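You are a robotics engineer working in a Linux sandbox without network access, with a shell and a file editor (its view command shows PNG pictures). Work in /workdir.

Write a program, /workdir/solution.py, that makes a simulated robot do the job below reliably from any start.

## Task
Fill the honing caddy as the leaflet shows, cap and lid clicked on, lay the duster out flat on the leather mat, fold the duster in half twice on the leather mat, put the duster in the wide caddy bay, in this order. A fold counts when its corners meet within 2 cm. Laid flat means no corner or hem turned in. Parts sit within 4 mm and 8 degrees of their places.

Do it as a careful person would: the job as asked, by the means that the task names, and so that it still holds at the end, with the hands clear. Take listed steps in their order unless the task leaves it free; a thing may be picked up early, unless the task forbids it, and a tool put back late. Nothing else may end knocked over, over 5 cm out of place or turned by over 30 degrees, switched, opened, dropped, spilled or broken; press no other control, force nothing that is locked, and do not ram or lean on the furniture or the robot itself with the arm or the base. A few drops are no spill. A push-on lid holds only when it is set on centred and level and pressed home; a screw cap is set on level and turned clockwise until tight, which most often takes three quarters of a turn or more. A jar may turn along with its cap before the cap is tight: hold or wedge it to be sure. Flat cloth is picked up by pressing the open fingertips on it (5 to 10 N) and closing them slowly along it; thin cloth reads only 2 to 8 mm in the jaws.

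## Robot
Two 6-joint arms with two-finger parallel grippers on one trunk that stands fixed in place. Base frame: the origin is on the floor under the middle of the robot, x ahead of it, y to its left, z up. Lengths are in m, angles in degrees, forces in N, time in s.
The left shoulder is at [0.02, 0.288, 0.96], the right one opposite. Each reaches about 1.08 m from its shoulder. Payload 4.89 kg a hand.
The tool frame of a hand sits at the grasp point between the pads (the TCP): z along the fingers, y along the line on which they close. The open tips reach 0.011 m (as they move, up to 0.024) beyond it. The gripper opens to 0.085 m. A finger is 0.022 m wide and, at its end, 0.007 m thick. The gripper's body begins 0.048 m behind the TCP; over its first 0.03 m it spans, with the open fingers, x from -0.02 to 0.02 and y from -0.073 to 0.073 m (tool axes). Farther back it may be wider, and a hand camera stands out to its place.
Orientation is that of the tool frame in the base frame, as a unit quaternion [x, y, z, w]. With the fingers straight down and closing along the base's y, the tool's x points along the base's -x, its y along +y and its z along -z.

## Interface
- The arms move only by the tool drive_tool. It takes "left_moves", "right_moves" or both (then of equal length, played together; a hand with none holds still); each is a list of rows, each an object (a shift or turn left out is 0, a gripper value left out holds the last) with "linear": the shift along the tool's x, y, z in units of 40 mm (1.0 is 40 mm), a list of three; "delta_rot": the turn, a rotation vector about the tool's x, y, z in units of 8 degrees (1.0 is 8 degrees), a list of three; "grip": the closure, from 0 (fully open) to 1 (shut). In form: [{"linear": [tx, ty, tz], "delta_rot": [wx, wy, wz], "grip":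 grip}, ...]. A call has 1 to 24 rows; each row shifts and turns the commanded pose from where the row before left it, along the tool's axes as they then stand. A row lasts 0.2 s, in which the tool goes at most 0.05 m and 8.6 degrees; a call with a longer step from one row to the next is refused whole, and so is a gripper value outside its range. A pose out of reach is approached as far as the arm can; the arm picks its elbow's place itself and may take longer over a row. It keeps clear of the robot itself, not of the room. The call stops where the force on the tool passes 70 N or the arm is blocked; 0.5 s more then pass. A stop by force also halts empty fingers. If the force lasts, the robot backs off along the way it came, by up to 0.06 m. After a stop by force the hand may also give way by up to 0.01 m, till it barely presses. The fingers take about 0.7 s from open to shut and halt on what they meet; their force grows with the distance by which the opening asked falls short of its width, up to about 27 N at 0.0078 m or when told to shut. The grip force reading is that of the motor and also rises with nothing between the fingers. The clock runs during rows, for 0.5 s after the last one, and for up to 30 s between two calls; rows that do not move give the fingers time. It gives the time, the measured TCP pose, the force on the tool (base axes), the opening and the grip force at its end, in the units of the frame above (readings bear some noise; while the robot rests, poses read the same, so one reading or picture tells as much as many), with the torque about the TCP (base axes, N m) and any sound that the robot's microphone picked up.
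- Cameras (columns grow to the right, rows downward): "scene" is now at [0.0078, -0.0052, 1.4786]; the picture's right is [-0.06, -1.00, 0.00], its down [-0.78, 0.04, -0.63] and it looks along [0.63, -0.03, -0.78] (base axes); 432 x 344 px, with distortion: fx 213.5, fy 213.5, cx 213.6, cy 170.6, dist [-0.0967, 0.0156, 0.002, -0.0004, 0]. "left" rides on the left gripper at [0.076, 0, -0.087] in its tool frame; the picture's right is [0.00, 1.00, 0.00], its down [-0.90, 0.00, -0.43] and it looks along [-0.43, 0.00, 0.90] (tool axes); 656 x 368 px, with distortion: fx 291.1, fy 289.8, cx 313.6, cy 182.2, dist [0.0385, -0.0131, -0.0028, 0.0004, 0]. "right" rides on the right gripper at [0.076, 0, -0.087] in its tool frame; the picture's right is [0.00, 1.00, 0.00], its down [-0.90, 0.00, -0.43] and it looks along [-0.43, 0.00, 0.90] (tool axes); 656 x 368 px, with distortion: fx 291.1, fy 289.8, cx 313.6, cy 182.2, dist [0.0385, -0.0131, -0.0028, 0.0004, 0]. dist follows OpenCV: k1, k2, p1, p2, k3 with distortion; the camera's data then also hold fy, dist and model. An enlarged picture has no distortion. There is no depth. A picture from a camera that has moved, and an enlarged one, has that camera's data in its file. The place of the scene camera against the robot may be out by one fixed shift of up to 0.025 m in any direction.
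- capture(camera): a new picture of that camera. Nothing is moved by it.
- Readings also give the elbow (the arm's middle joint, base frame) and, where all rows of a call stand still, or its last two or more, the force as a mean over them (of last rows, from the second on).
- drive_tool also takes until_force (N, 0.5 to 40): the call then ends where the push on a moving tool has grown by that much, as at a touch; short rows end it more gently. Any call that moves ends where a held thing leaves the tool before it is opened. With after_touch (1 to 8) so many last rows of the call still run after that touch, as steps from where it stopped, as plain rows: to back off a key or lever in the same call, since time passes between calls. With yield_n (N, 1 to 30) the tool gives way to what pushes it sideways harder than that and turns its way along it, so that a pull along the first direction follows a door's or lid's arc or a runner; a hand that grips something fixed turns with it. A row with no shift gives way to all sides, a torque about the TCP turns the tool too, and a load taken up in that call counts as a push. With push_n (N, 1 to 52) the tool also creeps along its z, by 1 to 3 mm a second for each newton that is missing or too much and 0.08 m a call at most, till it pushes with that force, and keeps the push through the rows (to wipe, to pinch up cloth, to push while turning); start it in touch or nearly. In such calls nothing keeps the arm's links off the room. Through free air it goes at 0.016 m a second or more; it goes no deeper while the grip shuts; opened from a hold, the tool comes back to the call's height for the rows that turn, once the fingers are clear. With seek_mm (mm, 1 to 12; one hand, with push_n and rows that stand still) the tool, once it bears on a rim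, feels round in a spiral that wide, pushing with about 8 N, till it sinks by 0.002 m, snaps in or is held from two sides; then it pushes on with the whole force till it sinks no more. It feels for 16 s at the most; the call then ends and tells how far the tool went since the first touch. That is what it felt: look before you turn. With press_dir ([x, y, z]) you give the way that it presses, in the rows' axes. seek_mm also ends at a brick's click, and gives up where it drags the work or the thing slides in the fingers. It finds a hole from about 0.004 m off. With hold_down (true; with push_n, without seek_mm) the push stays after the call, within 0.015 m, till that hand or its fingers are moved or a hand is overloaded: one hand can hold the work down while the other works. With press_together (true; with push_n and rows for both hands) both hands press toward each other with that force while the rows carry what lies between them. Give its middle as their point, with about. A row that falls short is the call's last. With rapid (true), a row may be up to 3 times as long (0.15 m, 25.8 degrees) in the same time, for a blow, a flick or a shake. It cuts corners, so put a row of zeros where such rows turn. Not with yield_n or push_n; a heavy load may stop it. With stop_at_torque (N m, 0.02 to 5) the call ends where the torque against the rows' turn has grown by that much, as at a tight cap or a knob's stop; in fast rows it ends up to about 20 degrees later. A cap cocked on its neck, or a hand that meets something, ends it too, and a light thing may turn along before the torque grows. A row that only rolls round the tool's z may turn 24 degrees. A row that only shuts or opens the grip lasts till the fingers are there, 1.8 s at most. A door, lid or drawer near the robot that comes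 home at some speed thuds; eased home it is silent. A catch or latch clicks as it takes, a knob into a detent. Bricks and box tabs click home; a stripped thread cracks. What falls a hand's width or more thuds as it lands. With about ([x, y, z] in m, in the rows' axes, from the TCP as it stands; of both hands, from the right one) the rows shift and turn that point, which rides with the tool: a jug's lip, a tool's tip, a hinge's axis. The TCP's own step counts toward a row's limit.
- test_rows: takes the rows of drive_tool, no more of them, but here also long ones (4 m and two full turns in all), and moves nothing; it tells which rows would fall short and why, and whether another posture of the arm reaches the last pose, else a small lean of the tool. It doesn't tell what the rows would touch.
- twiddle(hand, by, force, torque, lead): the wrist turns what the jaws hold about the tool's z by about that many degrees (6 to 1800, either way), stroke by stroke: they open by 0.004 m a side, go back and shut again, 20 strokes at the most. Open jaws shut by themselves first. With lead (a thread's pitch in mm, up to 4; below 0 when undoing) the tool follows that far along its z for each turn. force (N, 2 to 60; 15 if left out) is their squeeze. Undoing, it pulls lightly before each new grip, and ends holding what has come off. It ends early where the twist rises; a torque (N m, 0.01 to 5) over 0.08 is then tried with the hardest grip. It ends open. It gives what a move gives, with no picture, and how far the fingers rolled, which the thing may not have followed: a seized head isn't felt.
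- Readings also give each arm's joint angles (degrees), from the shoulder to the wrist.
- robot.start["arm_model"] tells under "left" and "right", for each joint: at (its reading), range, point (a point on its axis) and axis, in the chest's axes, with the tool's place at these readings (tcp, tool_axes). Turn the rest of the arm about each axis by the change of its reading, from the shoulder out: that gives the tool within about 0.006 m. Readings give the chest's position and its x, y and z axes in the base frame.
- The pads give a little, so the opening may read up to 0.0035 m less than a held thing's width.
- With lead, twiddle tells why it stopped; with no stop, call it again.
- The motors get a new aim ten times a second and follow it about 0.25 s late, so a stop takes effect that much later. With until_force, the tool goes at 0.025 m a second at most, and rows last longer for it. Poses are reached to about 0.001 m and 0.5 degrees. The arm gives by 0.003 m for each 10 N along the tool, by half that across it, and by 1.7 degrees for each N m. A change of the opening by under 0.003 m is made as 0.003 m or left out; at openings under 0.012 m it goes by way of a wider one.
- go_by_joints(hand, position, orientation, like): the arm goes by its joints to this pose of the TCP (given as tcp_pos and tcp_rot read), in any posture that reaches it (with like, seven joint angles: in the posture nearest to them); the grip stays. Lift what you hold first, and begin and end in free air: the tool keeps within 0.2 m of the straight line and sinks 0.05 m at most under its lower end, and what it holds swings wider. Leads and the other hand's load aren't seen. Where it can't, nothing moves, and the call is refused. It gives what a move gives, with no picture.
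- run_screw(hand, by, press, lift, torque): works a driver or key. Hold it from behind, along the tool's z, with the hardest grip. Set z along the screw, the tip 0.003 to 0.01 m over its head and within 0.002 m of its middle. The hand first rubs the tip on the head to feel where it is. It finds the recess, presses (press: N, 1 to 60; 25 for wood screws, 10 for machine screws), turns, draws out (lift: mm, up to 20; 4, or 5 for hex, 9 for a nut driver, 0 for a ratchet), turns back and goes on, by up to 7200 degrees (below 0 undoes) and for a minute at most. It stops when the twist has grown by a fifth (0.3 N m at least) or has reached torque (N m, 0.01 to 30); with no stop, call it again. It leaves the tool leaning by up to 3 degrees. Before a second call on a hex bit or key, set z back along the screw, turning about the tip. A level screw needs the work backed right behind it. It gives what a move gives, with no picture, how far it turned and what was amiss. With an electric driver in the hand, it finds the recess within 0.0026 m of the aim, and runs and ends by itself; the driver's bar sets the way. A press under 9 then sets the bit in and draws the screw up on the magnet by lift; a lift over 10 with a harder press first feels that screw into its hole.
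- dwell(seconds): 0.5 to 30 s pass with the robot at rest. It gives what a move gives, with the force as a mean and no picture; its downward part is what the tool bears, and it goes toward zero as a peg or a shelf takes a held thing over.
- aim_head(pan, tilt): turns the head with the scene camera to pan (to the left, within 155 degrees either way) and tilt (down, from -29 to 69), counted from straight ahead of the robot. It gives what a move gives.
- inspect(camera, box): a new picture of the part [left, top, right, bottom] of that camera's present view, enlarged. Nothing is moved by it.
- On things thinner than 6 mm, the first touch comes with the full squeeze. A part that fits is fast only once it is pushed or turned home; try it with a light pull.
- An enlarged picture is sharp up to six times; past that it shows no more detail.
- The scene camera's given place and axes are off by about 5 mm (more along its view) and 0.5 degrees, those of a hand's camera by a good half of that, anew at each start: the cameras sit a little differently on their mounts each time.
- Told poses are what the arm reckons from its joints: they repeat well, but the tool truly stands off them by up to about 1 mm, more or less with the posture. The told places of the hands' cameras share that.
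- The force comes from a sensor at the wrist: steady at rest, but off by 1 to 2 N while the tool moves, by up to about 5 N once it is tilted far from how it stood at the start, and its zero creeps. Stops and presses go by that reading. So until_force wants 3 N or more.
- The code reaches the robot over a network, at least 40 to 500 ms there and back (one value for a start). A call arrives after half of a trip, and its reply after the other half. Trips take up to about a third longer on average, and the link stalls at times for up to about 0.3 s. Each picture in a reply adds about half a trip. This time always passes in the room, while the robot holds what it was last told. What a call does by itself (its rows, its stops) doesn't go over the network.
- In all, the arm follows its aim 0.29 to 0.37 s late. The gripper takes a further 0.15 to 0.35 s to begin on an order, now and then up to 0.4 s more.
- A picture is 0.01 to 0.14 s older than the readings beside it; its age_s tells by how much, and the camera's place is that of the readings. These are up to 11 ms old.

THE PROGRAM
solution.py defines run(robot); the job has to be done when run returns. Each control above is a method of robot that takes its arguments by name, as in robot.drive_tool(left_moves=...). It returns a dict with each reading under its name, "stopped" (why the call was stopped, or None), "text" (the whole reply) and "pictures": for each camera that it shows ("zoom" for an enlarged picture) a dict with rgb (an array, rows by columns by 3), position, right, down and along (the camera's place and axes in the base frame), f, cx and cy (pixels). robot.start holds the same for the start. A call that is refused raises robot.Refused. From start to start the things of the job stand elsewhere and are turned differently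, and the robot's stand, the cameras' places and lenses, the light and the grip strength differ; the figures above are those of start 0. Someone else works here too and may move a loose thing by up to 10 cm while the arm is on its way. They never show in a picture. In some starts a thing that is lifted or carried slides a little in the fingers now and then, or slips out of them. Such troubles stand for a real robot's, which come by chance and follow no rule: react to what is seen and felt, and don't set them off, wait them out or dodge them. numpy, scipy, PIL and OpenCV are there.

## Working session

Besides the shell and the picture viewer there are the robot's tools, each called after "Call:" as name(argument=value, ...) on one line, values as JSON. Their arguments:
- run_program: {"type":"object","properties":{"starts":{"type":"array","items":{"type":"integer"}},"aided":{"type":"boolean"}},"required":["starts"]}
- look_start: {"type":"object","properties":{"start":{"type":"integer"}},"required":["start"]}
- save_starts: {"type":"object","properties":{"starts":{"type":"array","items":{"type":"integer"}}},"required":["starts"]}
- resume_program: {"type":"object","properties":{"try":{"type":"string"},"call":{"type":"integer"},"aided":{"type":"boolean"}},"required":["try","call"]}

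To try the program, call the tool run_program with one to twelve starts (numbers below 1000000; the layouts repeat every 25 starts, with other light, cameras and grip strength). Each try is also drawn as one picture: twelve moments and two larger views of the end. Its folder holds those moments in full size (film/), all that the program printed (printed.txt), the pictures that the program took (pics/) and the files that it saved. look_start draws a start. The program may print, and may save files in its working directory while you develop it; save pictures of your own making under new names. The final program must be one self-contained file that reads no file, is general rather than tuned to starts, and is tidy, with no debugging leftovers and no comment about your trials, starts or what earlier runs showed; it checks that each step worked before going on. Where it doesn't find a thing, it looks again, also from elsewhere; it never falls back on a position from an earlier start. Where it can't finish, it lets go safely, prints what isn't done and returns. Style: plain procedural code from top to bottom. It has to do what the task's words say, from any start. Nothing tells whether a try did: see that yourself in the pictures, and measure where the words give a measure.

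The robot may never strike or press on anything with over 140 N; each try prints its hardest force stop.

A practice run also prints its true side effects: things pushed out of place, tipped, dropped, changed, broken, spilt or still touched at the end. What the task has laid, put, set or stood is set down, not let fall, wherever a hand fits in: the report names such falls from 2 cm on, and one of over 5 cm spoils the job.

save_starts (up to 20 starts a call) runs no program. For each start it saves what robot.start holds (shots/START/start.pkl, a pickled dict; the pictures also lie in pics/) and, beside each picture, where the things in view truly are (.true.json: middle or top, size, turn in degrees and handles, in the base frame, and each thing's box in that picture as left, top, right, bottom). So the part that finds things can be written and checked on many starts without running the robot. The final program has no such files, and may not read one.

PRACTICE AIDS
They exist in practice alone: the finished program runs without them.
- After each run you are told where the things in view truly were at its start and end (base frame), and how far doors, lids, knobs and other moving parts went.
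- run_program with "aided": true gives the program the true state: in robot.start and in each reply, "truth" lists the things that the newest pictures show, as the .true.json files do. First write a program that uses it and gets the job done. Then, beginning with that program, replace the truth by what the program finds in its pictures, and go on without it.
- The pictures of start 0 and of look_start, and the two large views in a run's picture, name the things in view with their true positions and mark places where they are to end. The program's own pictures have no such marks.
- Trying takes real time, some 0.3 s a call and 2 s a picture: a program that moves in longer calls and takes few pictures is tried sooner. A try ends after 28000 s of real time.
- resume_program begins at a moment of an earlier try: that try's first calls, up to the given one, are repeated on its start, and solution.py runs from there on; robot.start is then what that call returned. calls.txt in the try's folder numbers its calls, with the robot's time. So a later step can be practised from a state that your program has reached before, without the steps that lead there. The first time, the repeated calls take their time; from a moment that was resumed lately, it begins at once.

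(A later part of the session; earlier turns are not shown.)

```bash
cd /workdir && cat src/g_survey.py src/h_plan.py src/i_parts.py
```

```text
# ---------------------------------------------------------------- looking round

REST = {"left": pose((0.33, 0.36, 1.03), tool_axes(-UP, (-1, 0, 0))),
        "right": pose((0.45, -0.6, 1.05), tool_axes(-UP, (-1, 0, 0)))}


def set_bench(job, mat, toward):
    """The mat lies square on the bench, which runs from it toward this bearing."""
    job["things"]["mat"] = job["bench"] = pose(mat[:3, 3], turn(UP, toward + wrap(bearing(mat[:, 0]) - toward, 90)))


def find_bench(job):
    """Finds the mat with the head's camera, and the side of it on which the caddy stands."""
    drive(job, {hand: [T] for hand, T in REST.items()})
    pan, tilt = job["now"]["head pan, tilt"]
    beside = np.array([(u, v, 0.02) for u in np.arange(0.18, 0.6, 0.01) for v in np.arange(-0.3, 0.05, 0.01)])
    for aside, down in ((0, 0), (20, 0), (-20, 0), (0, -15)):
        if aside or down:
            note(job, job["robot"].aim_head(pan=pan + aside, tilt=tilt + down))
        view = look(job, "scene")
        job["head"] = view["told"]
        mat = search(job, [view], "mat")
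        if mat is not None:
            sides = [mat @ pose(axes=turn(UP, angle)) for angle in (0, 90, 180, 270)]
            wood = [sample(mask(view, "wood"), project(view, apply(side, beside))).mean() for side in sides]
            if max(wood) > 0.25:
                set_bench(job, mat, bearing(sides[np.argmax(wood)][:, 0]))
                return True
    return False


def survey(job, places=(0, 0.22, 0.45, 0.68), slant=0.2):
    """Pictures of the bench top from above."""
    heap, bench = job["heap"], job["bench"]
    drive(job, {"right": [shifted(tcp(job, "right"), max(0.0, bench[2, 3] + 0.15 - tcp(job, "right")[2, 3]) * UP)]})
    job["heap"] = [block(bench, FREE_TOP[0], np.array(FREE_TOP[1]) + 0.11 * UP)]
    views = [go_and_look(job, "right", apply(bench, box_corners((u, -0.18, 0.02), (0.24, 0.22, 0.02))), 0.49,
                         slant * bench[:3, 1] - UP) for u in places]
    job["heap"] = heap
    return [view for view in views if view]


def move_caddy(job, caddy):
    """Notes a new pose of the caddy, and of all that sits in it."""
    move = caddy @ inverse(job["things"].setdefault("caddy", caddy))
    for name in ["caddy", *job["seated"]]:
        job["things"][name] = move @ job["things"][name]


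def find_caddy(job, views):
    caddy = search(job, views, "caddy", hunch=job["things"].get("caddy"))
    if caddy is None:
        return False
    caddy, count = max((caddy_by_dots(job, view, caddy @ pose(axes=turn(UP, end)), [0.01, 0.01, 0, 0, 0, 2], 0.011)
                        for view in views for end in (0, 180)), key=lambda found: found[1])
    if count >= 3:
        move_caddy(job, caddy)
    return count >= 3


def cloth_patch(view):
    """The largest patch of the duster's colour in the picture."""
    yellow = cv2.morphologyEx(mask(view, "yellow"), cv2.MORPH_OPEN, np.ones((3, 3)))
    patches, count = ndimage.label(cv2.morphologyEx(yellow, cv2.MORPH_CLOSE, np.ones((5, 5))))
    return ndimage.binary_fill_holes(patches == 1 + np.argmax(np.bincount(patches.ravel(), minlength=2)[1:]))


def note_heap(job, view):
    """Notes the room that the duster takes, strip by strip."""
    pixels = np.argwhere(cloth_patch(view))[::3, ::-1]
    points = apply(inverse(job["bench"]), on_level(view, pixels, job["bench"][2, 3] + 0.012))
    strips = [points[points[:, 1] // 0.03 == k] for k in np.unique(points[:, 1] // 0.03)]
    job["heap"] = [block(job["bench"], [*strip.min(0)[:2], 0], [*strip.max(0)[:2], 0.05]) for strip in strips]


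def find_parts(job, views, fallen=()):
    """Looks for every part that isn't seated yet; those that may have fallen also in other ways and places."""
    loose = [name for name in SEATS if name not in job["seated"]]
    for name in loose:
        T, match, seen = fit(job, views, name, job["things"][name], LYING, 0.005) if name in job["things"] else (None, 0, 1)
        if match > 0.8:
            job["things"][name] = T
        elif seen > 0.5:
            job["things"].pop(name, None)
    level = job["bench"][2, 3]
    for name in loose:
        if name not in job["things"]:
            T = None if name in fallen else search(job, views, name)
            if T is None:
                T = search(job, views, name, ways_to_lie(name), [level, level + 0.008, level + 0.03])
            if T is not None:
                job["things"][name] = T


def get_to_know(job):
    """Finds the bench, the caddy and the parts, and how the right hand's camera sits."""
    if not find_bench(job):
        return False
    along, back = job["bench"][:3, 0], job["bench"][:3, 1]
    for slant in (0.2, 0.35, 0.05):
        views = survey(job, slant=slant)
        if not find_caddy(job, views):
            continue
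        dots = apply(job["things"]["caddy"], box_corners(DOTS.mean(0) + [-0.02, -0.015, 0], (0.075, 0.075, 0)))
        near = [go_and_look(job, "right", dots, 0.27, sight - UP, side)
                for sight, side in ((0.6 * back, -back), (0.6 * along, -along), (-0.1 * back, back - 0.3 * along))]
        error, caddy = calibrate(job, views, [view for view in near if view])
        job["mount error"]["right"], job["things"]["caddy"] = error, caddy
        views = [dict(view, pose=view["told"] @ error) for view in views]
        rough = shifted(job["bench"], (caddy[2, 3] - job["bench"][2, 3]) * UP)
        rough = fit(job, views, "mat", rough, [0.03, 0.03, 0, 0, 0, 3], 0.05)[0]
        mat = search(job, views, "mat", levels=[caddy[2, 3]], hunch=rough)
        if mat is not None:
            set_bench(job, mat, bearing(along))
            note_heap(job, views[0])
            find_parts(job, views)
            if all(name in job["things"] for name in SEATS):
                return True
    return bool(job["heap"])


# ---------------------------------------------------------------- choosing grasps

TAKING_ROOM, LEAVING_ROOM = 0.012, 0.005


@functools.lru_cache(maxsize=None)
def grasps(name):
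    """Ways to hold a part: the tool's pose in the part's frame, the width held and how awkward it is."""
    kind, found = SHAPES[name]["kind"], []

    def add(width, x, z, tilt, cost, frame=np.eye(4)):
        for roll in (0, 180):
            axes = turn([0, 1, 0], tilt) @ tool_axes(-UP, heading(roll))
            found.append((frame @ pose([x, 0, z], axes) @ pose((0.011 - tip_reach(width)) * UP), width, cost))

    for tilt in (0, 12, 22, 30, 37, 45, 52, 60, 70, 80, 90, 105, 120, 135):
        corner = 0.011 * np.abs(heading(tilt)).sum()
        if kind == "bench stone" and tilt <= 60:
            for x in (0, 0.018, -0.018, 0.034):
                add(0.014, x, 0.0245 + corner, tilt, tilt / 30 + 50 * abs(x))
            if tilt == 45:
                add(0.042, 0.034, corner - 0.005, tilt, 5, pose(0.021 * UP, turn([1, 0, 0], 90)))
        elif kind in ("slip stone", "brush"):
            for z in (0.061, 0.048) if tilt < 90 else (0.04,):
                add(0.013, corner - 0.0045 if tilt > 25 else 0, z, tilt, abs(tilt - 45) / 20 + 60 * (0.061 - z) if tilt < 90 else tilt / 45)
        elif SHAPES[name]["round"] and tilt <= 70:
            width = 2 * SHAPES[name]["solids"][0][0]
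            add(width, 0, {"bottle": 0.037, "pot": 0.0245, "cap": 0.004, "lid": 0.002}[kind] + corner, tilt, tilt / 20)
            if kind == "cap" and tilt == 45:
                add(width, corner - 0.007, 0.014, tilt, 5)
    return sorted(found, key=lambda grasp: grasp[2])


@functools.lru_cache(maxsize=None)
def symmetries(name):
    kind, middle = SHAPES[name]["kind"], SHAPES[name]["middle"]
    step = 5 if SHAPES[name]["round"] else 180 if kind == "bench stone" else 90
    return [pose(middle, turn(UP, spin) @ turn([1, 0, 0], flip)) @ pose(-middle)
            for flip in ((0, 180) if "stone" in kind else (0,)) for spin in range(0, 360, step)]


def posture_cost(T, opening, solids, heap, limit=np.inf):
    """How ill the right arm stands with the tool at T; infinite where it can't get there from above."""
    joints = solve_arm("right", T)
    if joints is None or T[2, 2] > -0.15:
        return np.inf
    cost = max(0, 45 - joints[2]) / 12 + abs(joints[5]) / 200
    if cost >= limit or solve_arm("right", shifted(T, 0.06 * UP)) is None:
        return np.inf
    balls = arm_balls("right", joints, opening)
    room = distances(solids, balls[:, :3]) - 1.1 * balls[:, 3]
    if room.min() < 0.0008:
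        return np.inf
    if heap is not None:
        cost += 200 * max(0.0, 0.015 - distance_to(heap, balls))
    return cost + 0.012 / (room[balls[:, 3] > 0].min() + 0.002)


def best_hold(job, name, T, grasp, spare, twist=0):
    """The cost of the easiest of the like ways to have this grasp on a part at T, and the part's pose for it.

    With a twist, the closing fingers turn the part by that much where it stands."""
    solids, heap = obstacles(job, [name, "duster"]), stack_solids(job["heap"]) if job["heap"] else None
    least, best = np.inf, T
    for S in symmetries(name):
        turned = T @ S
        if twist:
            turned = nudged(turned, apply(turned @ grasp[0], 0.013 * UP), np.eye(3), np.array([0, 0, 0, 0, 0, twist]))
            if overlaps(job, name, turned, 0.001):
                continue
        cost = posture_cost(turned @ grasp[0], grasp[1] + spare, solids, heap, least)
        if cost < least:
            least, best = cost, turned
    return least, best


def takings(job, name, T, room=TAKING_ROOM):
    """The grasps with which a part can be taken where it lies: cost, grasp, the part's pose and the opening."""
    for twists in ((0,), (20, -20), (35, -35))[:3 if SHAPES[name]["kind"] == "bench stone" else 1]:
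        found = []
        for grasp, twist in itertools.product(grasps(name), twists):
            if grasp[2] < min([option[0] for option in found], default=np.inf) + 2.5:
                spare = room + 0.0006 * abs(twist)
                cost, held = best_hold(job, name, T, grasp, spare, twist)
                found.append((cost + grasp[2], grasp, held, grasp[1] + spare))
        if min(option[0] for option in found) < 7:
            break
    return sorted([option for option in found if option[0] < np.inf], key=lambda option: option[0])


def plan_carry(job, name, options, end):
    """The easiest of these ways to take a part that also sets it down at the end pose, or None."""
    best = None
    for taking, grasp, first, opening in options:
        if best is None or taking + 0.5 < best["cost"]:
            leaving, last = best_hold(job, name, end, grasp, LEAVING_ROOM)
            if taking + leaving < (best["cost"] if best else np.inf):
                best = {"cost": taking + leaving, "grasp": grasp[0], "width": grasp[1], "opening": opening, "from": first, "to": last}
    return best


def free_spots(job, name):
    """Roomy places on the bare bench or the mat, the nearest to the part first."""
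    grid = apply(job["bench"], [(u, v, 0) for u in np.arange(-0.06, 0.7, 0.02) for v in np.arange(-0.28, 0.0, 0.02)])
    room = distances(obstacles(job, [name]), grid + 0.06 * UP)
    low = distances(stack_solids(things_as_solids(job, [name, "mat"]) + job["heap"]), grid + 0.005 * UP)
    inset = 0.153 - np.abs(apply(inverse(job["things"]["mat"]), grid)[:, :2]).max(1)
    spots = (grid + 0.003 * UP * (inset > 0)[:, None])[(room > 0.055) & (low > 0.07) & (np.abs(inset) > 0.06)]
    spots = spots[norm((spots - ARM_BASE)[:, :2]) < 0.86]
    chosen = []
    for spot in sorted(spots, key=lambda spot: norm(spot - job["things"][name][:3, 3]) + 1.5 * norm(spot - ARM_BASE)):
        if all(norm(spot - other_spot) > 0.09 for other_spot in chosen):
            chosen.append(spot)
    return chosen[:3]


def seat_of(job, name):
    holder, place = SEATS[name]
    return job["things"][holder] @ pose(np.array(place) / 1000)


def plan_aside(job, name):
    """A carry that sets a part down as it stands, on a free spot within easy reach."""
    options, axes = takings(job, name, job["things"][name]), job["things"][name][:3, :3]
    plans = (plan_carry(job, name, options, resting(name, axes, spot)) for spot in free_spots(job, name))
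    return next(filter(None, plans), None)


def plan_step(job, name):
    """The next carry of a part, and whether it ends in the seat; if not, it ends where a new grasp will do."""
    options, seat = takings(job, name, job["things"][name]), seat_of(job, name)
    direct = plan_carry(job, name, options, seat)
    if not options or (direct and direct["cost"] < 11):
        return direct, True
    for spot, axes in itertools.product(free_spots(job, name), ways_to_lie(name)):
        detours = []
        for yaw in [0] if SHAPES[name]["round"] and axes[2, 2] > 0.9 else range(0, 360, 30):
            halfway = resting(name, turn(UP, yaw) @ axes, spot)
            first = plan_carry(job, name, options, halfway)
            second = first and plan_carry(job, name, takings(job, name, halfway), seat)
            if second and (direct is None or second["cost"] < direct["cost"] - 3):
                detours.append((0.3 * first["cost"] + second["cost"], first))
        if detours:
            return min(detours, key=lambda detour: detour[0])[1], False
    return direct, True


# ---------------------------------------------------------------- handling the parts

def likest(name, T, like):
    """Of the poses that look the same as T, the one nearest to another pose."""
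    if SHAPES[name]["round"]:
        return pose(T[:3, 3], tool_axes(T[:3, 2], like[:3, 0]))
    return min((T @ S for S in symmetries(name)), key=lambda same: norm(turn_between(same, like)))


def apart(name, A, B):
    """How far any point of a thing moves between two poses."""
    return float(norm(apply(A, SHAPES[name]["hull"]) - apply(B, SHAPES[name]["hull"])).max())


def lower(job, by, limit, step):
    """Goes straight down till the push has grown to the limit; tells why it stopped early."""
    return drive(job, {"right": [shifted(tcp(job, "right"), -by * UP)]}, step=step, until_force=limit)


def lift(job, hand, by, **options):
    return drive(job, {hand: [shifted(tcp(job, hand), by * UP)]}, **options)


def settle_at(job, goal, step=0.01):
    for _ in range(3):
        stopped = drive(job, {"right": [goal]}, step=step)
        if stopped or (norm(tcp(job, "right")[:3, 3] - goal[:3, 3]) < 0.0006 and norm(turn_between(tcp(job, "right"), goal)) < 0.3):
            break


def holding(job, plan):
    return abs(gap(job, "right") - plan["width"] + 0.0015) < 0.0045


def take(job, name, plan):
    """Takes a part up and gives its pose in the hand, or None where it isn't where it was or isn't held."""
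    known, goal = job["things"][name], plan["from"] @ plan["grasp"]
    if not travel(job, "right", shifted(goal, 0.06 * UP), plan["opening"], rest=2):
        return None
    hull = apply(known, SHAPES[name]["hull"])
    view = look(job, "right", np.vstack([hull + way for way in 0.02 * np.vstack([np.eye(3), -np.eye(3)])]), 1.0)
    found = search(job, [view], name, [known[:3, :3]], [hull[:, 2].min()], hunch=known)
    if found is None or apart(name, likest(name, found, known), known) > 0.012:
        del job["things"][name]
        return None
    job["things"][name] = found = likest(name, found, known)
    goal = found @ inverse(known) @ goal
    drive(job, {"right": [shifted(goal, 0.05 * UP)]})
    drive(job, {"right": [goal]}, step=0.005, until_force=5)
    if abs(tcp(job, "right")[2, 3] - goal[2, 3]) < 0.003:
        grip(job, "right", 0)
    off = inverse(tcp(job, "right")) @ goal
    if not holding(job, plan):
        grip(job, "right", plan["opening"])
    lift(job, "right", 0.05, step=0.015)
    del job["things"][name]
    return pose(off[:3, 3] * [1, 0, 1]) @ inverse(plan["grasp"]) if holding(job, plan) else None


def held_as_seen(job, view, name, held):
    """The part's pose in the hand, corrected where the picture shows that it has slid."""
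    hand = tcp(job, "right")
    _, firm_match, _ = fit(job, [view], name, hand @ held, [0.0003, 0.0003, 0.0003, 0.1, 0.1, 0.1], 0.002, hand[:3, :3])
    slid, slid_match, _ = fit(job, [view], name, hand @ held, [0.003, 0.0001, 0.003, 0.1, 4, 0.1], 0.014, hand[:3, :3])
    return inverse(hand) @ slid if slid_match > firm_match + 0.15 else held


def refresh_caddy(job, view):
    """Refines the place of the caddy; tells whether it is still there."""
    caddy, count = caddy_by_dots(job, view, job["things"]["caddy"], [0.0015, 0.0015, 0.0004, 0, 0, 0.4], 0.005)
    if count < 2:
        _, match, seen = fit(job, [view], "caddy", caddy, [0.001, 0.001, 0, 0, 0, 0.3], 0.004)
        if seen > 0.1 and match < 0.4:
            return False
    move_caddy(job, caddy)
    return True


def insert(job, name, held, seat):
    """Lowers a part into its hole, giving way to the rim; tells whether it got to the floor."""
    goal = seat @ inverse(held)
    settle_at(job, shifted(goal, 0.026 * UP))
    free = force(job, "right")
    for _ in range(4):
        lower(job, tcp(job, "right")[2, 3] - goal[2, 3] + 0.001, 4, 0.0025)
        push = (force(job, "right") - free) * [1, 1, 0]
        if tcp(job, "right")[2, 3] - goal[2, 3] < 0.004:
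            return True
        if norm(push) < 0.7:
            break
        drive(job, {"right": [shifted(tcp(job, "right"), 0.003 * UP + 0.001 * unit(push))]})
    return False


def press_on(job, name, held, seat):
    """Presses a cap or lid home; tells whether it clicked."""
    goal = seat @ inverse(held)
    settle_at(job, shifted(goal, (SHAPES[SEATS[name][0]]["height"] - SEATS[name][1][2] / 1000 + 0.003) * UP))
    job["heard"] = []
    lower(job, tcp(job, "right")[2, 3] - goal[2, 3] + 0.004, 4, 0.002)
    if tcp(job, "right")[2, 3] - goal[2, 3] > 0.008:
        return False
    for push in (24, 10):
        lower(job, 0.014, push, 0.0015)
        if any("snap" in sound or "click" in sound for sound in job["heard"]):
            return True
    return False


def set_down(job, name, held, spot):
    """Lowers a part till it touches; tells whether that was on the bench."""
    goal = spot @ inverse(held)
    drive(job, {"right": [shifted(goal, 0.02 * UP)]}, step=0.01)
    lower(job, 0.028, 3, 0.003)
    return tcp(job, "right")[2, 3] - goal[2, 3] < 0.009


def let_go(job, width):
    lift(job, "right", 0.0005)
    grip(job, "right", width + LEAVING_ROOM)
    lift(job, "right", 0.06, step=0.015, rest=1)


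def bring_over(job, name, held, end):
    load = moved_balls(held, np.pad(SHAPES[name]["hull"], ((0, 0), (0, 1))))
    return travel(job, "right", shifted(end @ inverse(held), 0.038 * UP), load=load, rest=2)


def deliver(job, name, plan, held, to_seat):
    """Puts the held part where the plan says; gives its pose there, or None, and its pose in the hand."""
    place = set_down if not to_seat else insert if SEATS[name][0] == "caddy" else press_on
    end = plan["to"]
    for _ in range(3):
        if not bring_over(job, name, held, end) or not holding(job, plan):
            break
        shown = apply(tcp(job, "right") @ held, SHAPES[name]["hull"])
        view = look(job, "right", np.vstack([shown, apply(job["things"]["caddy"], DOTS)]) if to_seat else shown, 1.25)
        held = held_as_seen(job, view, name, held)
        if to_seat:
            job["things"][name] = tcp(job, "right") @ held
            still_there = refresh_caddy(job, view)
            del job["things"][name]
            if not still_there and not find_caddy(job, [look(job, "right")]):
                break
            end = likest(name, seat_of(job, name), end)
            if not still_there:
                continue
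        if place(job, name, held, end) and holding(job, plan):
            return end, held
        lift(job, "right", 0.012, step=0.006)
    return None, held


def carry(job, name, plan, to_seat):
    """Takes a part to where the plan says, or else back to where it lay; then looks whether it is there."""
    held = take(job, name, plan)
    if held is None:
        return
    end, held = deliver(job, name, plan, held, to_seat)
    if end is None and holding(job, plan):
        end, to_seat = plan["from"], False
        if bring_over(job, name, held, end):
            set_down(job, name, held, end)
        else:
            lower(job, 0.15, 3, 0.005)
    if not holding(job, plan):
        return
    let_go(job, plan["width"])
    shown = apply(end, SHAPES[name]["hull"])
    view = look(job, "right", np.vstack([shown, apply(job["things"]["caddy"], DOTS)]) if to_seat else shown, 1.3)
    _, match, seen = fit(job, [view], name, end, [0.001, 0.001, 0.001, 0.3, 0.3, 1], 0.004)
    if match > 0.5 or seen < 0.2:
        job["things"][name] = end
        if to_seat:
            job["seated"].append(name)
            refresh_caddy(job, view)


def seat_part(job, name):
    """Finds a part and brings it to its seat, anew after each mishap; tells whether it sits there."""
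    slants = [0.2, 0.4, 0.0] * 2
    for _ in range(12):
        if name not in job["things"]:
            if not slants:
                break
            views = survey(job, slant=slants.pop(0))
            find_caddy(job, views)
            find_parts(job, views, [name])
            continue
        plan, to_seat = plan_step(job, name)
        if plan is None:
            break
        carry(job, name, plan, to_seat)
        if name in job["seated"]:
            return True
    return False


def foreseen(job, upto, caddy):
    """The job as it will stand, with the caddy at this pose, when all parts before the named one are seated."""
    later = dict(job, things=dict(job["things"], caddy=caddy))
    for name in itertools.takewhile(lambda name: name != upto, SEATS):
        later["things"][name] = seat_of(later, name)
    return later


def fetch_early(job, name):
    """Brings a far part nearer now if the parts that stand in the caddy later would bar the way to it."""
    if name in job["things"]:
        later = foreseen(job, "pot", job["things"]["caddy"])
        plan = plan_carry(later, name, takings(later, name, job["things"][name]), seat_of(later, name))
        plan = plan_aside(job, name) if plan is None or plan["cost"] > 8 else None
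        if plan:
            carry(job, name, plan, False)


def wells_cost(job, caddy):
    """How hard it will be to get at the pot's well with the caddy at this pose."""
    later = {name: foreseen(job, name, caddy) for name in ("pot", "lid")}
    return max(min(grasp[2] + best_hold(later[name], name, seat_of(later[name], name), grasp, LEAVING_ROOM)[0]
                   for grasp in grasps(name)[:8]) for name in later)


def swing_caddy(job):
    """Where the wells are out of easy reach, draws that end of the caddy a little nearer by a seated stone."""
    caddy, handle = job["things"]["caddy"], "fine bench stone"
    pivot = caddy[:3, 3] - 0.135 * job["bench"][:3, 0]
    for angle in (0, 7, 12, 17):
        swing = nudged(np.eye(4), pivot, np.eye(3), np.array([0, 0, 0, 0, 0, -angle]))
        if wells_cost(job, swing @ caddy) < 4:
            break
    if angle == 0:
        return
    job["things"]["caddy"] = swing @ caddy
    in_the_way = [name for name in SEATS if name in job["things"] and name not in job["seated"] and distances(
        stack_solids(solids_of("caddy", swing @ caddy)), apply(job["things"][name], SHAPES[name]["hull"])).min() < 0.02]
    heap, job["heap"], job["things"]["caddy"] = job["heap"], job["heap"] + solids_of("caddy", swing @ caddy), caddy
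    for name in in_the_way:
        plan = plan_aside(job, name)
        if plan:
            carry(job, name, plan, False)
    job["heap"] = heap
    options = takings(job, handle, job["things"][handle], 0.005)
    if options:
        hold = options[0][2] @ options[0][1][0]
        if travel(job, "right", shifted(hold, 0.03 * UP), 0.019) and not drive(job, {"right": [hold]}, step=0.005, until_force=5):
            grip(job, "right", 0)
            drive(job, {"right": [swing @ hold]}, step=0.005, until_force=30)
            let_go(job, 0.014)
            move_caddy(job, swing @ caddy)
    find_caddy(job, survey(job, [0.45]))


def fill_caddy(job):
    for name in SEATS:
        if name == "fine slip stone":
            for far in sorted(("bottle", "pot"), key=lambda far: norm(job["things"].get(far, np.eye(4))[:3, 3] - ARM_BASE)):
                fetch_early(job, far)
        if name == "pot":
            swing_caddy(job)
        if not seat_part(job, name):
            return False
    return True
```

```bash
cd /workdir && cat src/j_cloth_see.py src/z_run.py dev/hook.py dev/t_corner.py dev/clothlib.py tools/build.sh tools/data.py tools/show.py tools/ed.py tools/mont.py
```

```text
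# ---------------------------------------------------------------- seeing the duster (places count from the mat's middle)

SIDE = 0.24
MAT_HALF, MAT_THICK = 0.153, 0.003


def flat(points, height=0.0):
    points = np.asarray(points, float)[..., :2]
    return np.concatenate([points, np.full_like(points[..., :1], height)], -1)


def leftward(way):
    return np.cross(UP, flat(way))


def cloth_map(job, views, middle, level):
    """The duster as seen from straight above, a pixel to the millimetre, or None."""
    origin = flat(middle, level) - [0.28, 0.28, 0]
    grid = apply(job["bench"], origin + flat(np.dstack(np.meshgrid(*[np.arange(560) / 1000] * 2))))
    pixels = [project(view, grid) for view in views]
    clear = np.array([sample(clear_area(view), at) > 0.99 for view, at in zip(views, pixels)])
    yellow = np.array([sample(cloth_patch(view).astype(np.float32), at) > 0.5 for view, at in zip(views, pixels)])
    area = np.all(yellow | ~clear, axis=0) & np.any(yellow & clear, axis=0)
    if area.sum() < 4000:
        return None
    rim = max(cv2.findContours(area.astype(np.uint8), cv2.RETR_EXTERNAL, cv2.CHAIN_APPROX_NONE)[0], key=len)[:, 0]
    whole = ndimage.binary_erosion(clear.any(0), iterations=3)[rim[:, 1], rim[:, 0]].all()
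    rim = ndimage.gaussian_filter1d(rim.astype(float), 1.2, axis=0, mode="wrap")
    marks = np.concatenate([[0], np.cumsum(norm(np.diff(rim, axis=0)))])
    rim = np.column_stack([np.interp(np.arange(marks[-1]), marks, column) for column in rim.T])
    shade = np.array([np.log(sample(view["rgb"], at).mean(2) + 4) for view, at in zip(views, pixels)])
    return {"origin": origin, "area": area, "raised": np.any(yellow & clear, axis=0) & ~area, "shade": shade,
            "rim": origin + flat(rim) / 1000, "whole": whole}


def see_cloth(job, around, level=MAT_THICK):
    """Looks at the duster, which should lie within these points, from two sides; None if it isn't found."""
    bench = job["bench"]
    travel(job, "left", REST["left"], opening=0.085)
    for middle, half in (((around.min(0) + around.max(0)) / 2, np.ptp(around, axis=0) / 2 + 0.03),
                         ((0, -0.15, 0), (0.3, 0.26, 0)), ((0.1, -0.05, 0), (0.35, 0.3, 0))):
        points = apply(bench, box_corners(flat(middle, 0.01), flat(half, 0.01)))
        views = [go_and_look(job, "right", points, 0.27 + half[1], bench[:3, :3] @ (slant, 0.15, -1)) for slant in (-0.2, 0.2)]
        cloth = cloth_map(job, [view for view in views if view], middle, level) if any(views) else None
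        if cloth and cloth["whole"]:
            note_heap(job, next(filter(None, views)))
            return cloth
    return None


def near(cloth, point, reach):
    rows, columns = np.ogrid[:560, :560]
    x, y = 1000 * (point - cloth["origin"])[:2]
    return np.hypot(columns - x, rows - y) < 1000 * reach


def creases(cloth):
    """How sharply the brightness changes at each place inside the duster."""
    slopes = [ndimage.gaussian_gradient_magnitude(shade, 1.3) for shade in cloth["shade"]]
    return np.mean(slopes, axis=0) * ndimage.binary_erosion(cloth["area"], iterations=5)


def cloth_corners(cloth):
    """The points of the outline that may be true corners, in their order round it, each with its two hems."""
    rim, found, lines = cloth["rim"], [], creases(cloth)
    before, after = unit(np.roll(rim, 9, 0) - rim), unit(np.roll(rim, -9, 0) - rim)
    sharp = np.where(np.cross(before, after)[:, 2] > 0, (before * after).sum(1), -1)
    for k in np.flatnonzero((sharp == ndimage.maximum_filter1d(sharp, 31, mode="wrap")) & (sharp > -0.8)):
        sides = [rim[(k + way * np.arange(4, 30)) % len(rim)] for way in (-1, 1)]
        hems = [unit(side[-5:].mean(0) - side[:5].mean(0)) for side in sides]
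        angle = bearing(hems[1]) - bearing(hems[0])
        bend = max(np.std(side @ leftward(hem)) for side, hem in zip(sides, hems))
        tip = rim[k] - 0.002 * unit(hems[0] + hems[1])
        blunt = np.degrees(np.arccos(sharp[k])) - 100
        marks = [abs(angle % 360 - 88) / 15, bend / 0.0008, max(0, blunt) / 10,
                 cloth["raised"][near(cloth, tip, 0.025)].sum() / 120, lines[near(cloth, tip, 0.04)].sum() / 15]
        found.append({"tip": tip, "hems": hems, "doubt": float(norm(marks)), "marks": marks})
    return found


# ---------------------------------------------------------------- the job

def new_job(robot):
    return {"robot": robot, "now": robot.start, "things": {}, "seated": [], "heap": [], "paint": {}, "heard": [],
            "mount error": {camera: np.eye(4) for camera in ("left", "right", "scene")}}


def run(robot):
    job = new_job(robot)
    if not get_to_know(job):
        print("Not done: the caddy and the mat weren't found.")
    elif not fill_caddy(job):
        print("Not done:", ", ".join(name for name in SEATS if name not in job["seated"]))


# ---- development hooks
import pickle, time, sys, traceback
np.set_printoptions(suppress=True, precision=1, linewidth=200)
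_t0 = time.time(); _depth = [0]; _R = []
def log(*a):
    with open('log.txt', 'a') as f: print('#%d' % (_R[0].n if _R else 0), ' ' * _depth[0] + ' '.join(str(x) for x in a), file=f)
def mm(v): return (np.array(v) * 1000).round(1)
class Spy:
    def __init__(self, robot):
        self.r = robot; self.start = robot.start; self.Refused = robot.Refused; self.truth = {}; self.n = 0; self.see(robot.start); _R[:] = [self]
        if len(self.start.get('pictures') or {}) < 3:
            self.start = dict(robot.dwell(seconds=0.5)); self.start['pictures'] = {c: robot.capture(camera=c)['pictures'][c] for c in ('scene', 'left', 'right')}
    def see(self, reply):
        for t in reply.get('truth') or []: self.truth[t['name']] = t
    def __getattr__(self, name):
        def call(**k):
            self.n += 1
            r = getattr(self.r, name)(**k); self.see(r)
            extra = [l for l in r['text'].split('\n') if l and not l.startswith(('time', 'left_', 'right_', 'chest', 'head', 'left joints', 'right joints', 'taken')) and 'times; it has' not in l]
            extra = ' | '.join(extra).replace("the force on the tool changed by as much as was asked; the commanded pose now lies on the row's line, as far along as the tool got", 'touch').replace('; the commanded pose is now the measured one', '')[:250]
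            if name != 'inspect':
                hs = [h for h in ('left', 'right') if h + '_moves' in k]
                log('.', r.get('time'), {a: b for a, b in k.items() if 'moves' not in a and b}, *['%s%d %s F%s g%.1f' % (h[0], len(k[h + '_moves']), mm(r[h + '_tcp_pos']), np.array(r[h + '_contact_force']), 1000 * r[h + '_finger_gap']) for h in hs], ('!! ' + extra) if extra else '')
            return r
        return call
_look = look
def look(job, camera, points=None, margin=1.1):
    v = _look(job, camera, points, margin)
    r = job['robot']; v['n'] = r.n
    with open('views.pkl', 'ab') as f:
        pickle.dump(dict({k: x for k, x in v.items() if k in ('camera', 'f', 'centre', 'told', 'pose', 'hands', 'n', 'paint')}, truth=dict(r.truth), by=[sys._getframe(k).f_code.co_name for k in (1, 2)],
                         job={k: (dict(x) if isinstance(x, dict) else x) for k, x in job.items() if k not in ('robot', 'now', 'heard')}, now={k: x for k, x in job['now'].items() if k not in ('pictures', 'truth', 'arm_model')}), f)
    return v
def traced(name, show=None):
    if name not in globals(): return
    f = globals()[name]
    def g(*a, **k):
        if show is None: log('>', name, *[x for x in a if isinstance(x, str)])
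        _depth[0] += 1; t = time.process_time()
        try: r = f(*a, **k)
        finally: _depth[0] -= 1
        try: log('<', name, show(r, *a, **k) if show else (r if isinstance(r, (bool, np.bool_, str, type(None))) else 'ok'), '(%.0fs cpu)' % (time.process_time() - t) if time.process_time() - t > 2 else '')
        except Exception as e: log('< show failed', name, repr(e))
        return r
    globals()[name] = g
def _tl(T): j = solve_arm('right', T, 0); return '%d/b%d/r%d' % (np.degrees(np.arccos(-T[2, 2].clip(-1, 1))) + .5, j[2], j[5])
def _d(A, B): return '%s %s' % (mm(B[:3, 3] - A[:3, 3]), A[:3, :3] @ turn_between(A, B))
for _n in ('seat_part', 'take', 'insert', 'press_on', 'set_down', 'swing_caddy', 'fetch_early', 'survey', 'find_bench', 'get_to_know', 'find_caddy', 'put_aside', 'check_seat', 'check_caddy', 'lay_out', 'fold', 'stow', 'spread'): traced(_n)
traced('plan_step', lambda r, *a: r[0] and '%s cost %.1f %s -> %s' % (r[1], r[0]['cost'], _tl(r[0]['from'] @ r[0]['grasp']), _tl(r[0]['to'] @ r[0]['grasp'])))
_NAMES = {'brush': 'brass wire brush', 'bottle': 'honing oil bottle', 'pot': 'polishing paste pot', 'cap': 'nozzle cap', 'lid': 'paste pot lid', 'caddy': 'honing caddy', 'mat': 'leather mat'}
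def _off(job, name, T):
    t = job['robot'].truth.get(_NAMES.get(name, name))
    return 'TRUE off %s tilt %s' % (mm(t['centre'] - apply(T, SHAPES[name]['middle'])), t['tilt']) if t else ''
traced('held_as_seen', lambda r, job, view, name, held: _d(held, r) + _off(job, name, tcp(job, 'right') @ held))
_has = held_as_seen
def held_as_seen(job, view, name, held):
    with open('held.pkl', 'ab') as f: pickle.dump((view['n'], name, held), f)
    return _has(job, view, name, held)
traced('caddy_by_dots', lambda r, job, view, c, *a: '%d dots %s' % (r[1], _d(c @ pose(DOTS.mean(0)), r[0] @ pose(DOTS.mean(0)))))
traced('calibrate', lambda r, *a: '%s z %.1f' % (_d(np.eye(4), r[0]), r[1][2, 3] * 1000))
traced('find_parts', lambda r, job, *a: 'missing %s' % [n for n in SEATS if n not in job['things']])
_fit = fit
def fit(job, views, name, T, *a, **k):
    r = _fit(job, views, name, T, *a, **k); by = sys._getframe(1).f_code.co_name
    if by not in ('search', 'find_parts'): log('fit', by, name, _d(T, r[0]), 'match %.2f seen %.2f' % r[1:])
    return r
_travel = travel
def travel(*a, **k):
    r = _travel(*a, **k)
    if not r: log('!! travel failed', a[1], mm(a[2][:3, 3]))
    return r
_run = run
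def run(robot):
    robot = Spy(robot)
    try: (globals().get('experiment') or _run)(robot)
    except Exception: print(traceback.format_exc()[-700:]); log(traceback.format_exc())
    print('calls', robot.n, 'real', round(time.time() - _t0), 'cpu', round(time.process_time()))
import sys; sys.path.insert(0,'dev')
from t_see import *
def draw_cloth(job,views,cloth,own,size=400,crop=None):
    grid=apply(job['bench'],cloth['origin']+flat(np.dstack(np.meshgrid(*[np.arange(560)/1000]*2))))
    im=sample(views[0]['rgb'],project(views[0],grid)); im=np.clip(im[:,:,::-1]*np.exp(4.85-views[0]['paint'][2]),0,255).astype(np.uint8).copy()
    px=lambda p:tuple(((p-cloth['origin'])[:2]*1000).round().astype(int).tolist())
    for k,p in enumerate(own): cv2.circle(im,px(p),5,[(0,0,255),(255,0,0),(0,255,0),(255,255,255)][k],1)
    return im,px
if __name__=='__main__':
  ims=[]
  for run in RUNS:
    job,vs,T,out=setup(run); cloth=cloth_map(job,vs[2:4],(-.05,-.25,0),.001); own=apply(inverse(job['bench']),T['duster']['own_corners'])
    im,px=draw_cloth(job,vs[3:4],cloth,own)
    for c in cloth_corners(cloth):
        d=norm((own-c['tip'])[:,:2]).min()
        for h in c['hems']: cv2.line(im,px(c['tip']),px(c['tip']+.02*h),(255,255,0),1)
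        cv2.putText(im,'%.1f'%c['doubt'],px(c['tip']),0,.5,(255,255,255),1)
        if d<.01 and c['doubt']>2.5 or d>.01 and c['doubt']<3: print(run[-3:],d<.01,np.round(c['marks'],1))
    ims.append(cv2.resize(im[130:430,100:460],None,fx=1.3,fy=1.3))
  cv2.imwrite('pics/m1.png',np.vstack([np.hstack(ims[k:k+4]) for k in range(0,len(ims),4)]))
def box(c,r): return np.array(c)+r*np.array(list(itertools.product((-1,1),repeat=3)))
def setup(robot):
    global M,t0
    robot=Spy(robot); t0=time.time()
    job={'robot':robot,'now':robot.start,'mount error':{c:np.eye(4) for c in('left','right','scene')},'head':told_camera_pose(robot.start['pictures']['scene'])}
    np.set_printoptions(suppress=True,precision=4,linewidth=160)
    M=pose(robot.truth['leather mat']['top'],turn(UP,-45))
    return job,robot
def corners(job): return np.array(job['robot'].truth['duster']['own_corners'])
def state(job): d=job['robot'].truth['duster']; print('  cloth',(apply(inverse(M),d['own_corners'])*1000).round().astype(int).tolist(),d['lies_open'],d['top_z'],'#',job['robot'].n,round(time.time()-t0),job['now']['time'])
def pinch(job,h,p,x,op=0.03,push=8,pics=True,n=8):
    T=pose([p[0],p[1],0.80],tool_axes(-UP,x))
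    drive(job,{h:[shifted(T,0.04*UP),shifted(T,-0.02*UP)]},openings={h:op},rest=1)
    if pics: look(job,h,box([p[0],p[1],0.75],0.035))
    tip=0.011+np.sqrt(0.0571**2-(op/2-0.0054)**2)-0.0434
    drive(job,{h:[pose([p[0],p[1],0.745+tip],T[:3,:3])]},step=0.01)
    rows=[{'linear':[0,0,0]}]*6+[{'grip':closure(o)} for o in np.linspace(op,0,n)[1:]]+[{'linear':[0,0,0]}]*2
    note(job,job['robot'].drive_tool(**{h+'_moves':rows},push_n=push))
    s='closed %s %s %s'%(tcp(job,h)[2,3],force(job,h),gap(job,h))
    if pics: look(job,h,box([p[0],p[1],0.75],0.035))
    drive(job,{h:[T]},step=0.02)
    print(s,gap(job,h))
    return gap(job,h)>0.0003
#!/bin/bash
# build.sh [dev files...] ; no args = clean
cd /workdir; cat src/*.py "$@" > solution.py; python -c "
import ast;exec(compile(open('solution.py').read(),'s','exec'),{})"; python -m pyflakes solution.py 2>/dev/null | grep -v redefinition | head
import glob,pickle,cv2,numpy as np,sys,os
def lib(pattern='src/[a-y]_*.py'):
    g={}
    for f in sorted(glob.glob('/workdir/'+pattern)): exec(compile(open(f).read(),f,'exec'),g)
    return g
def load(run):
    vs=[]
    with open(run+'/views.pkl','rb') as f:
        while True:
            try: vs.append(pickle.load(f))
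            except EOFError: break
    fs=sorted(glob.glob(run+'/pics/*zoom.png'),key=lambda p:int(os.path.basename(p).split('_')[0]))
    fs=fs[-len(vs):] if len(fs)>len(vs) else fs
    for v,p in zip(vs,fs): v['rgb']=cv2.imread(p)[:,:,::-1].copy(); v['file']=p
    return vs
RUNS=['/workdir/runs/014_start%d'%s for s in (3,4,7,8,9,10,11,13,17,19,21,24)]
OLD=['/workdir/runs/011_start%d'%s for s in (1,2,5,6)]
np.set_printoptions(suppress=True,precision=3,linewidth=170)
import sys; sys.path.insert(0,'/workdir/tools')
from data import *
from draw import overlay
# show.py run cols n n n...  (call numbers)
os.system("rm -f /workdir/pics/m1.png"); g=lib(); vs={v['n']:v for v in load('/workdir/runs/'+sys.argv[1])}; ims=[]
for a in sys.argv[3:]:
    if '_' in a: vs={v['n']:v for v in load('/workdir/runs/'+a)}; continue
    v=vs[int(a)]; im=overlay(g,v,v['job']['things'].items()); im=cv2.resize(im,(int(im.shape[1]*360/im.shape[0]),360)); im=np.pad(im,((0,0),(0,640-im.shape[1]),(0,0)))
    cv2.putText(im,a+' '+v['by'][0],(3,13),0,.5,(0,255,255),1); ims.append(im)
c=int(sys.argv[2])
while len(ims)%c: ims.append(0*ims[0])
cv2.imwrite('/workdir/pics/m1.png',np.vstack([np.hstack(ims[k:k+c]) for k in range(0,len(ims),c)]))
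def sub(f,a,b):
    f='/workdir/'+f; s=open(f).read(); assert s.count(a)==1,(f,a,s.count(a)); open(f,'w').write(s.replace(a,b))
def between(f,a,b,new):
    f='/workdir/'+f; s=open(f).read(); i=s.index(a); j=s.index(b,i) if b else len(s); open(f,'w').write(s[:i]+new+s[j:])
import cv2,sys,numpy as np,glob
# usage: mont.py out cols width files...
out,cols,w=sys.argv[1],int(sys.argv[2]),int(sys.argv[3])
ims=[]
for f in sys.argv[4:]:
    im=cv2.imread(f)
    if im is None: continue
    im=cv2.resize(im,(w,int(im.shape[0]*w/im.shape[1])),interpolation=cv2.INTER_AREA if w<im.shape[1] else cv2.INTER_CUBIC)
    p=f.split('/'); lab=(p[-3][-9:]+'/' if len(p)>2 and p[-2] in('pics','film') else (p[-2][-9:]+'/' if len(p)>1 else ''))+p[-1][:-4]
    cv2.putText(im,lab,(3,13),0,0.45,(0,0,0),3);cv2.putText(im,lab,(3,13),0,0.45,(0,255,255),1)
    ims.append(im)
h=max(i.shape[0] for i in ims)
ims=[np.pad(i,((0,h-i.shape[0]),(0,0),(0,0))) for i in ims]
while len(ims)%cols: ims.append(np.zeros_like(ims[0]))
cv2.imwrite(out,np.vstack([np.hstack(ims[r:r+cols]) for r in range(0,len(ims),cols)]))
```

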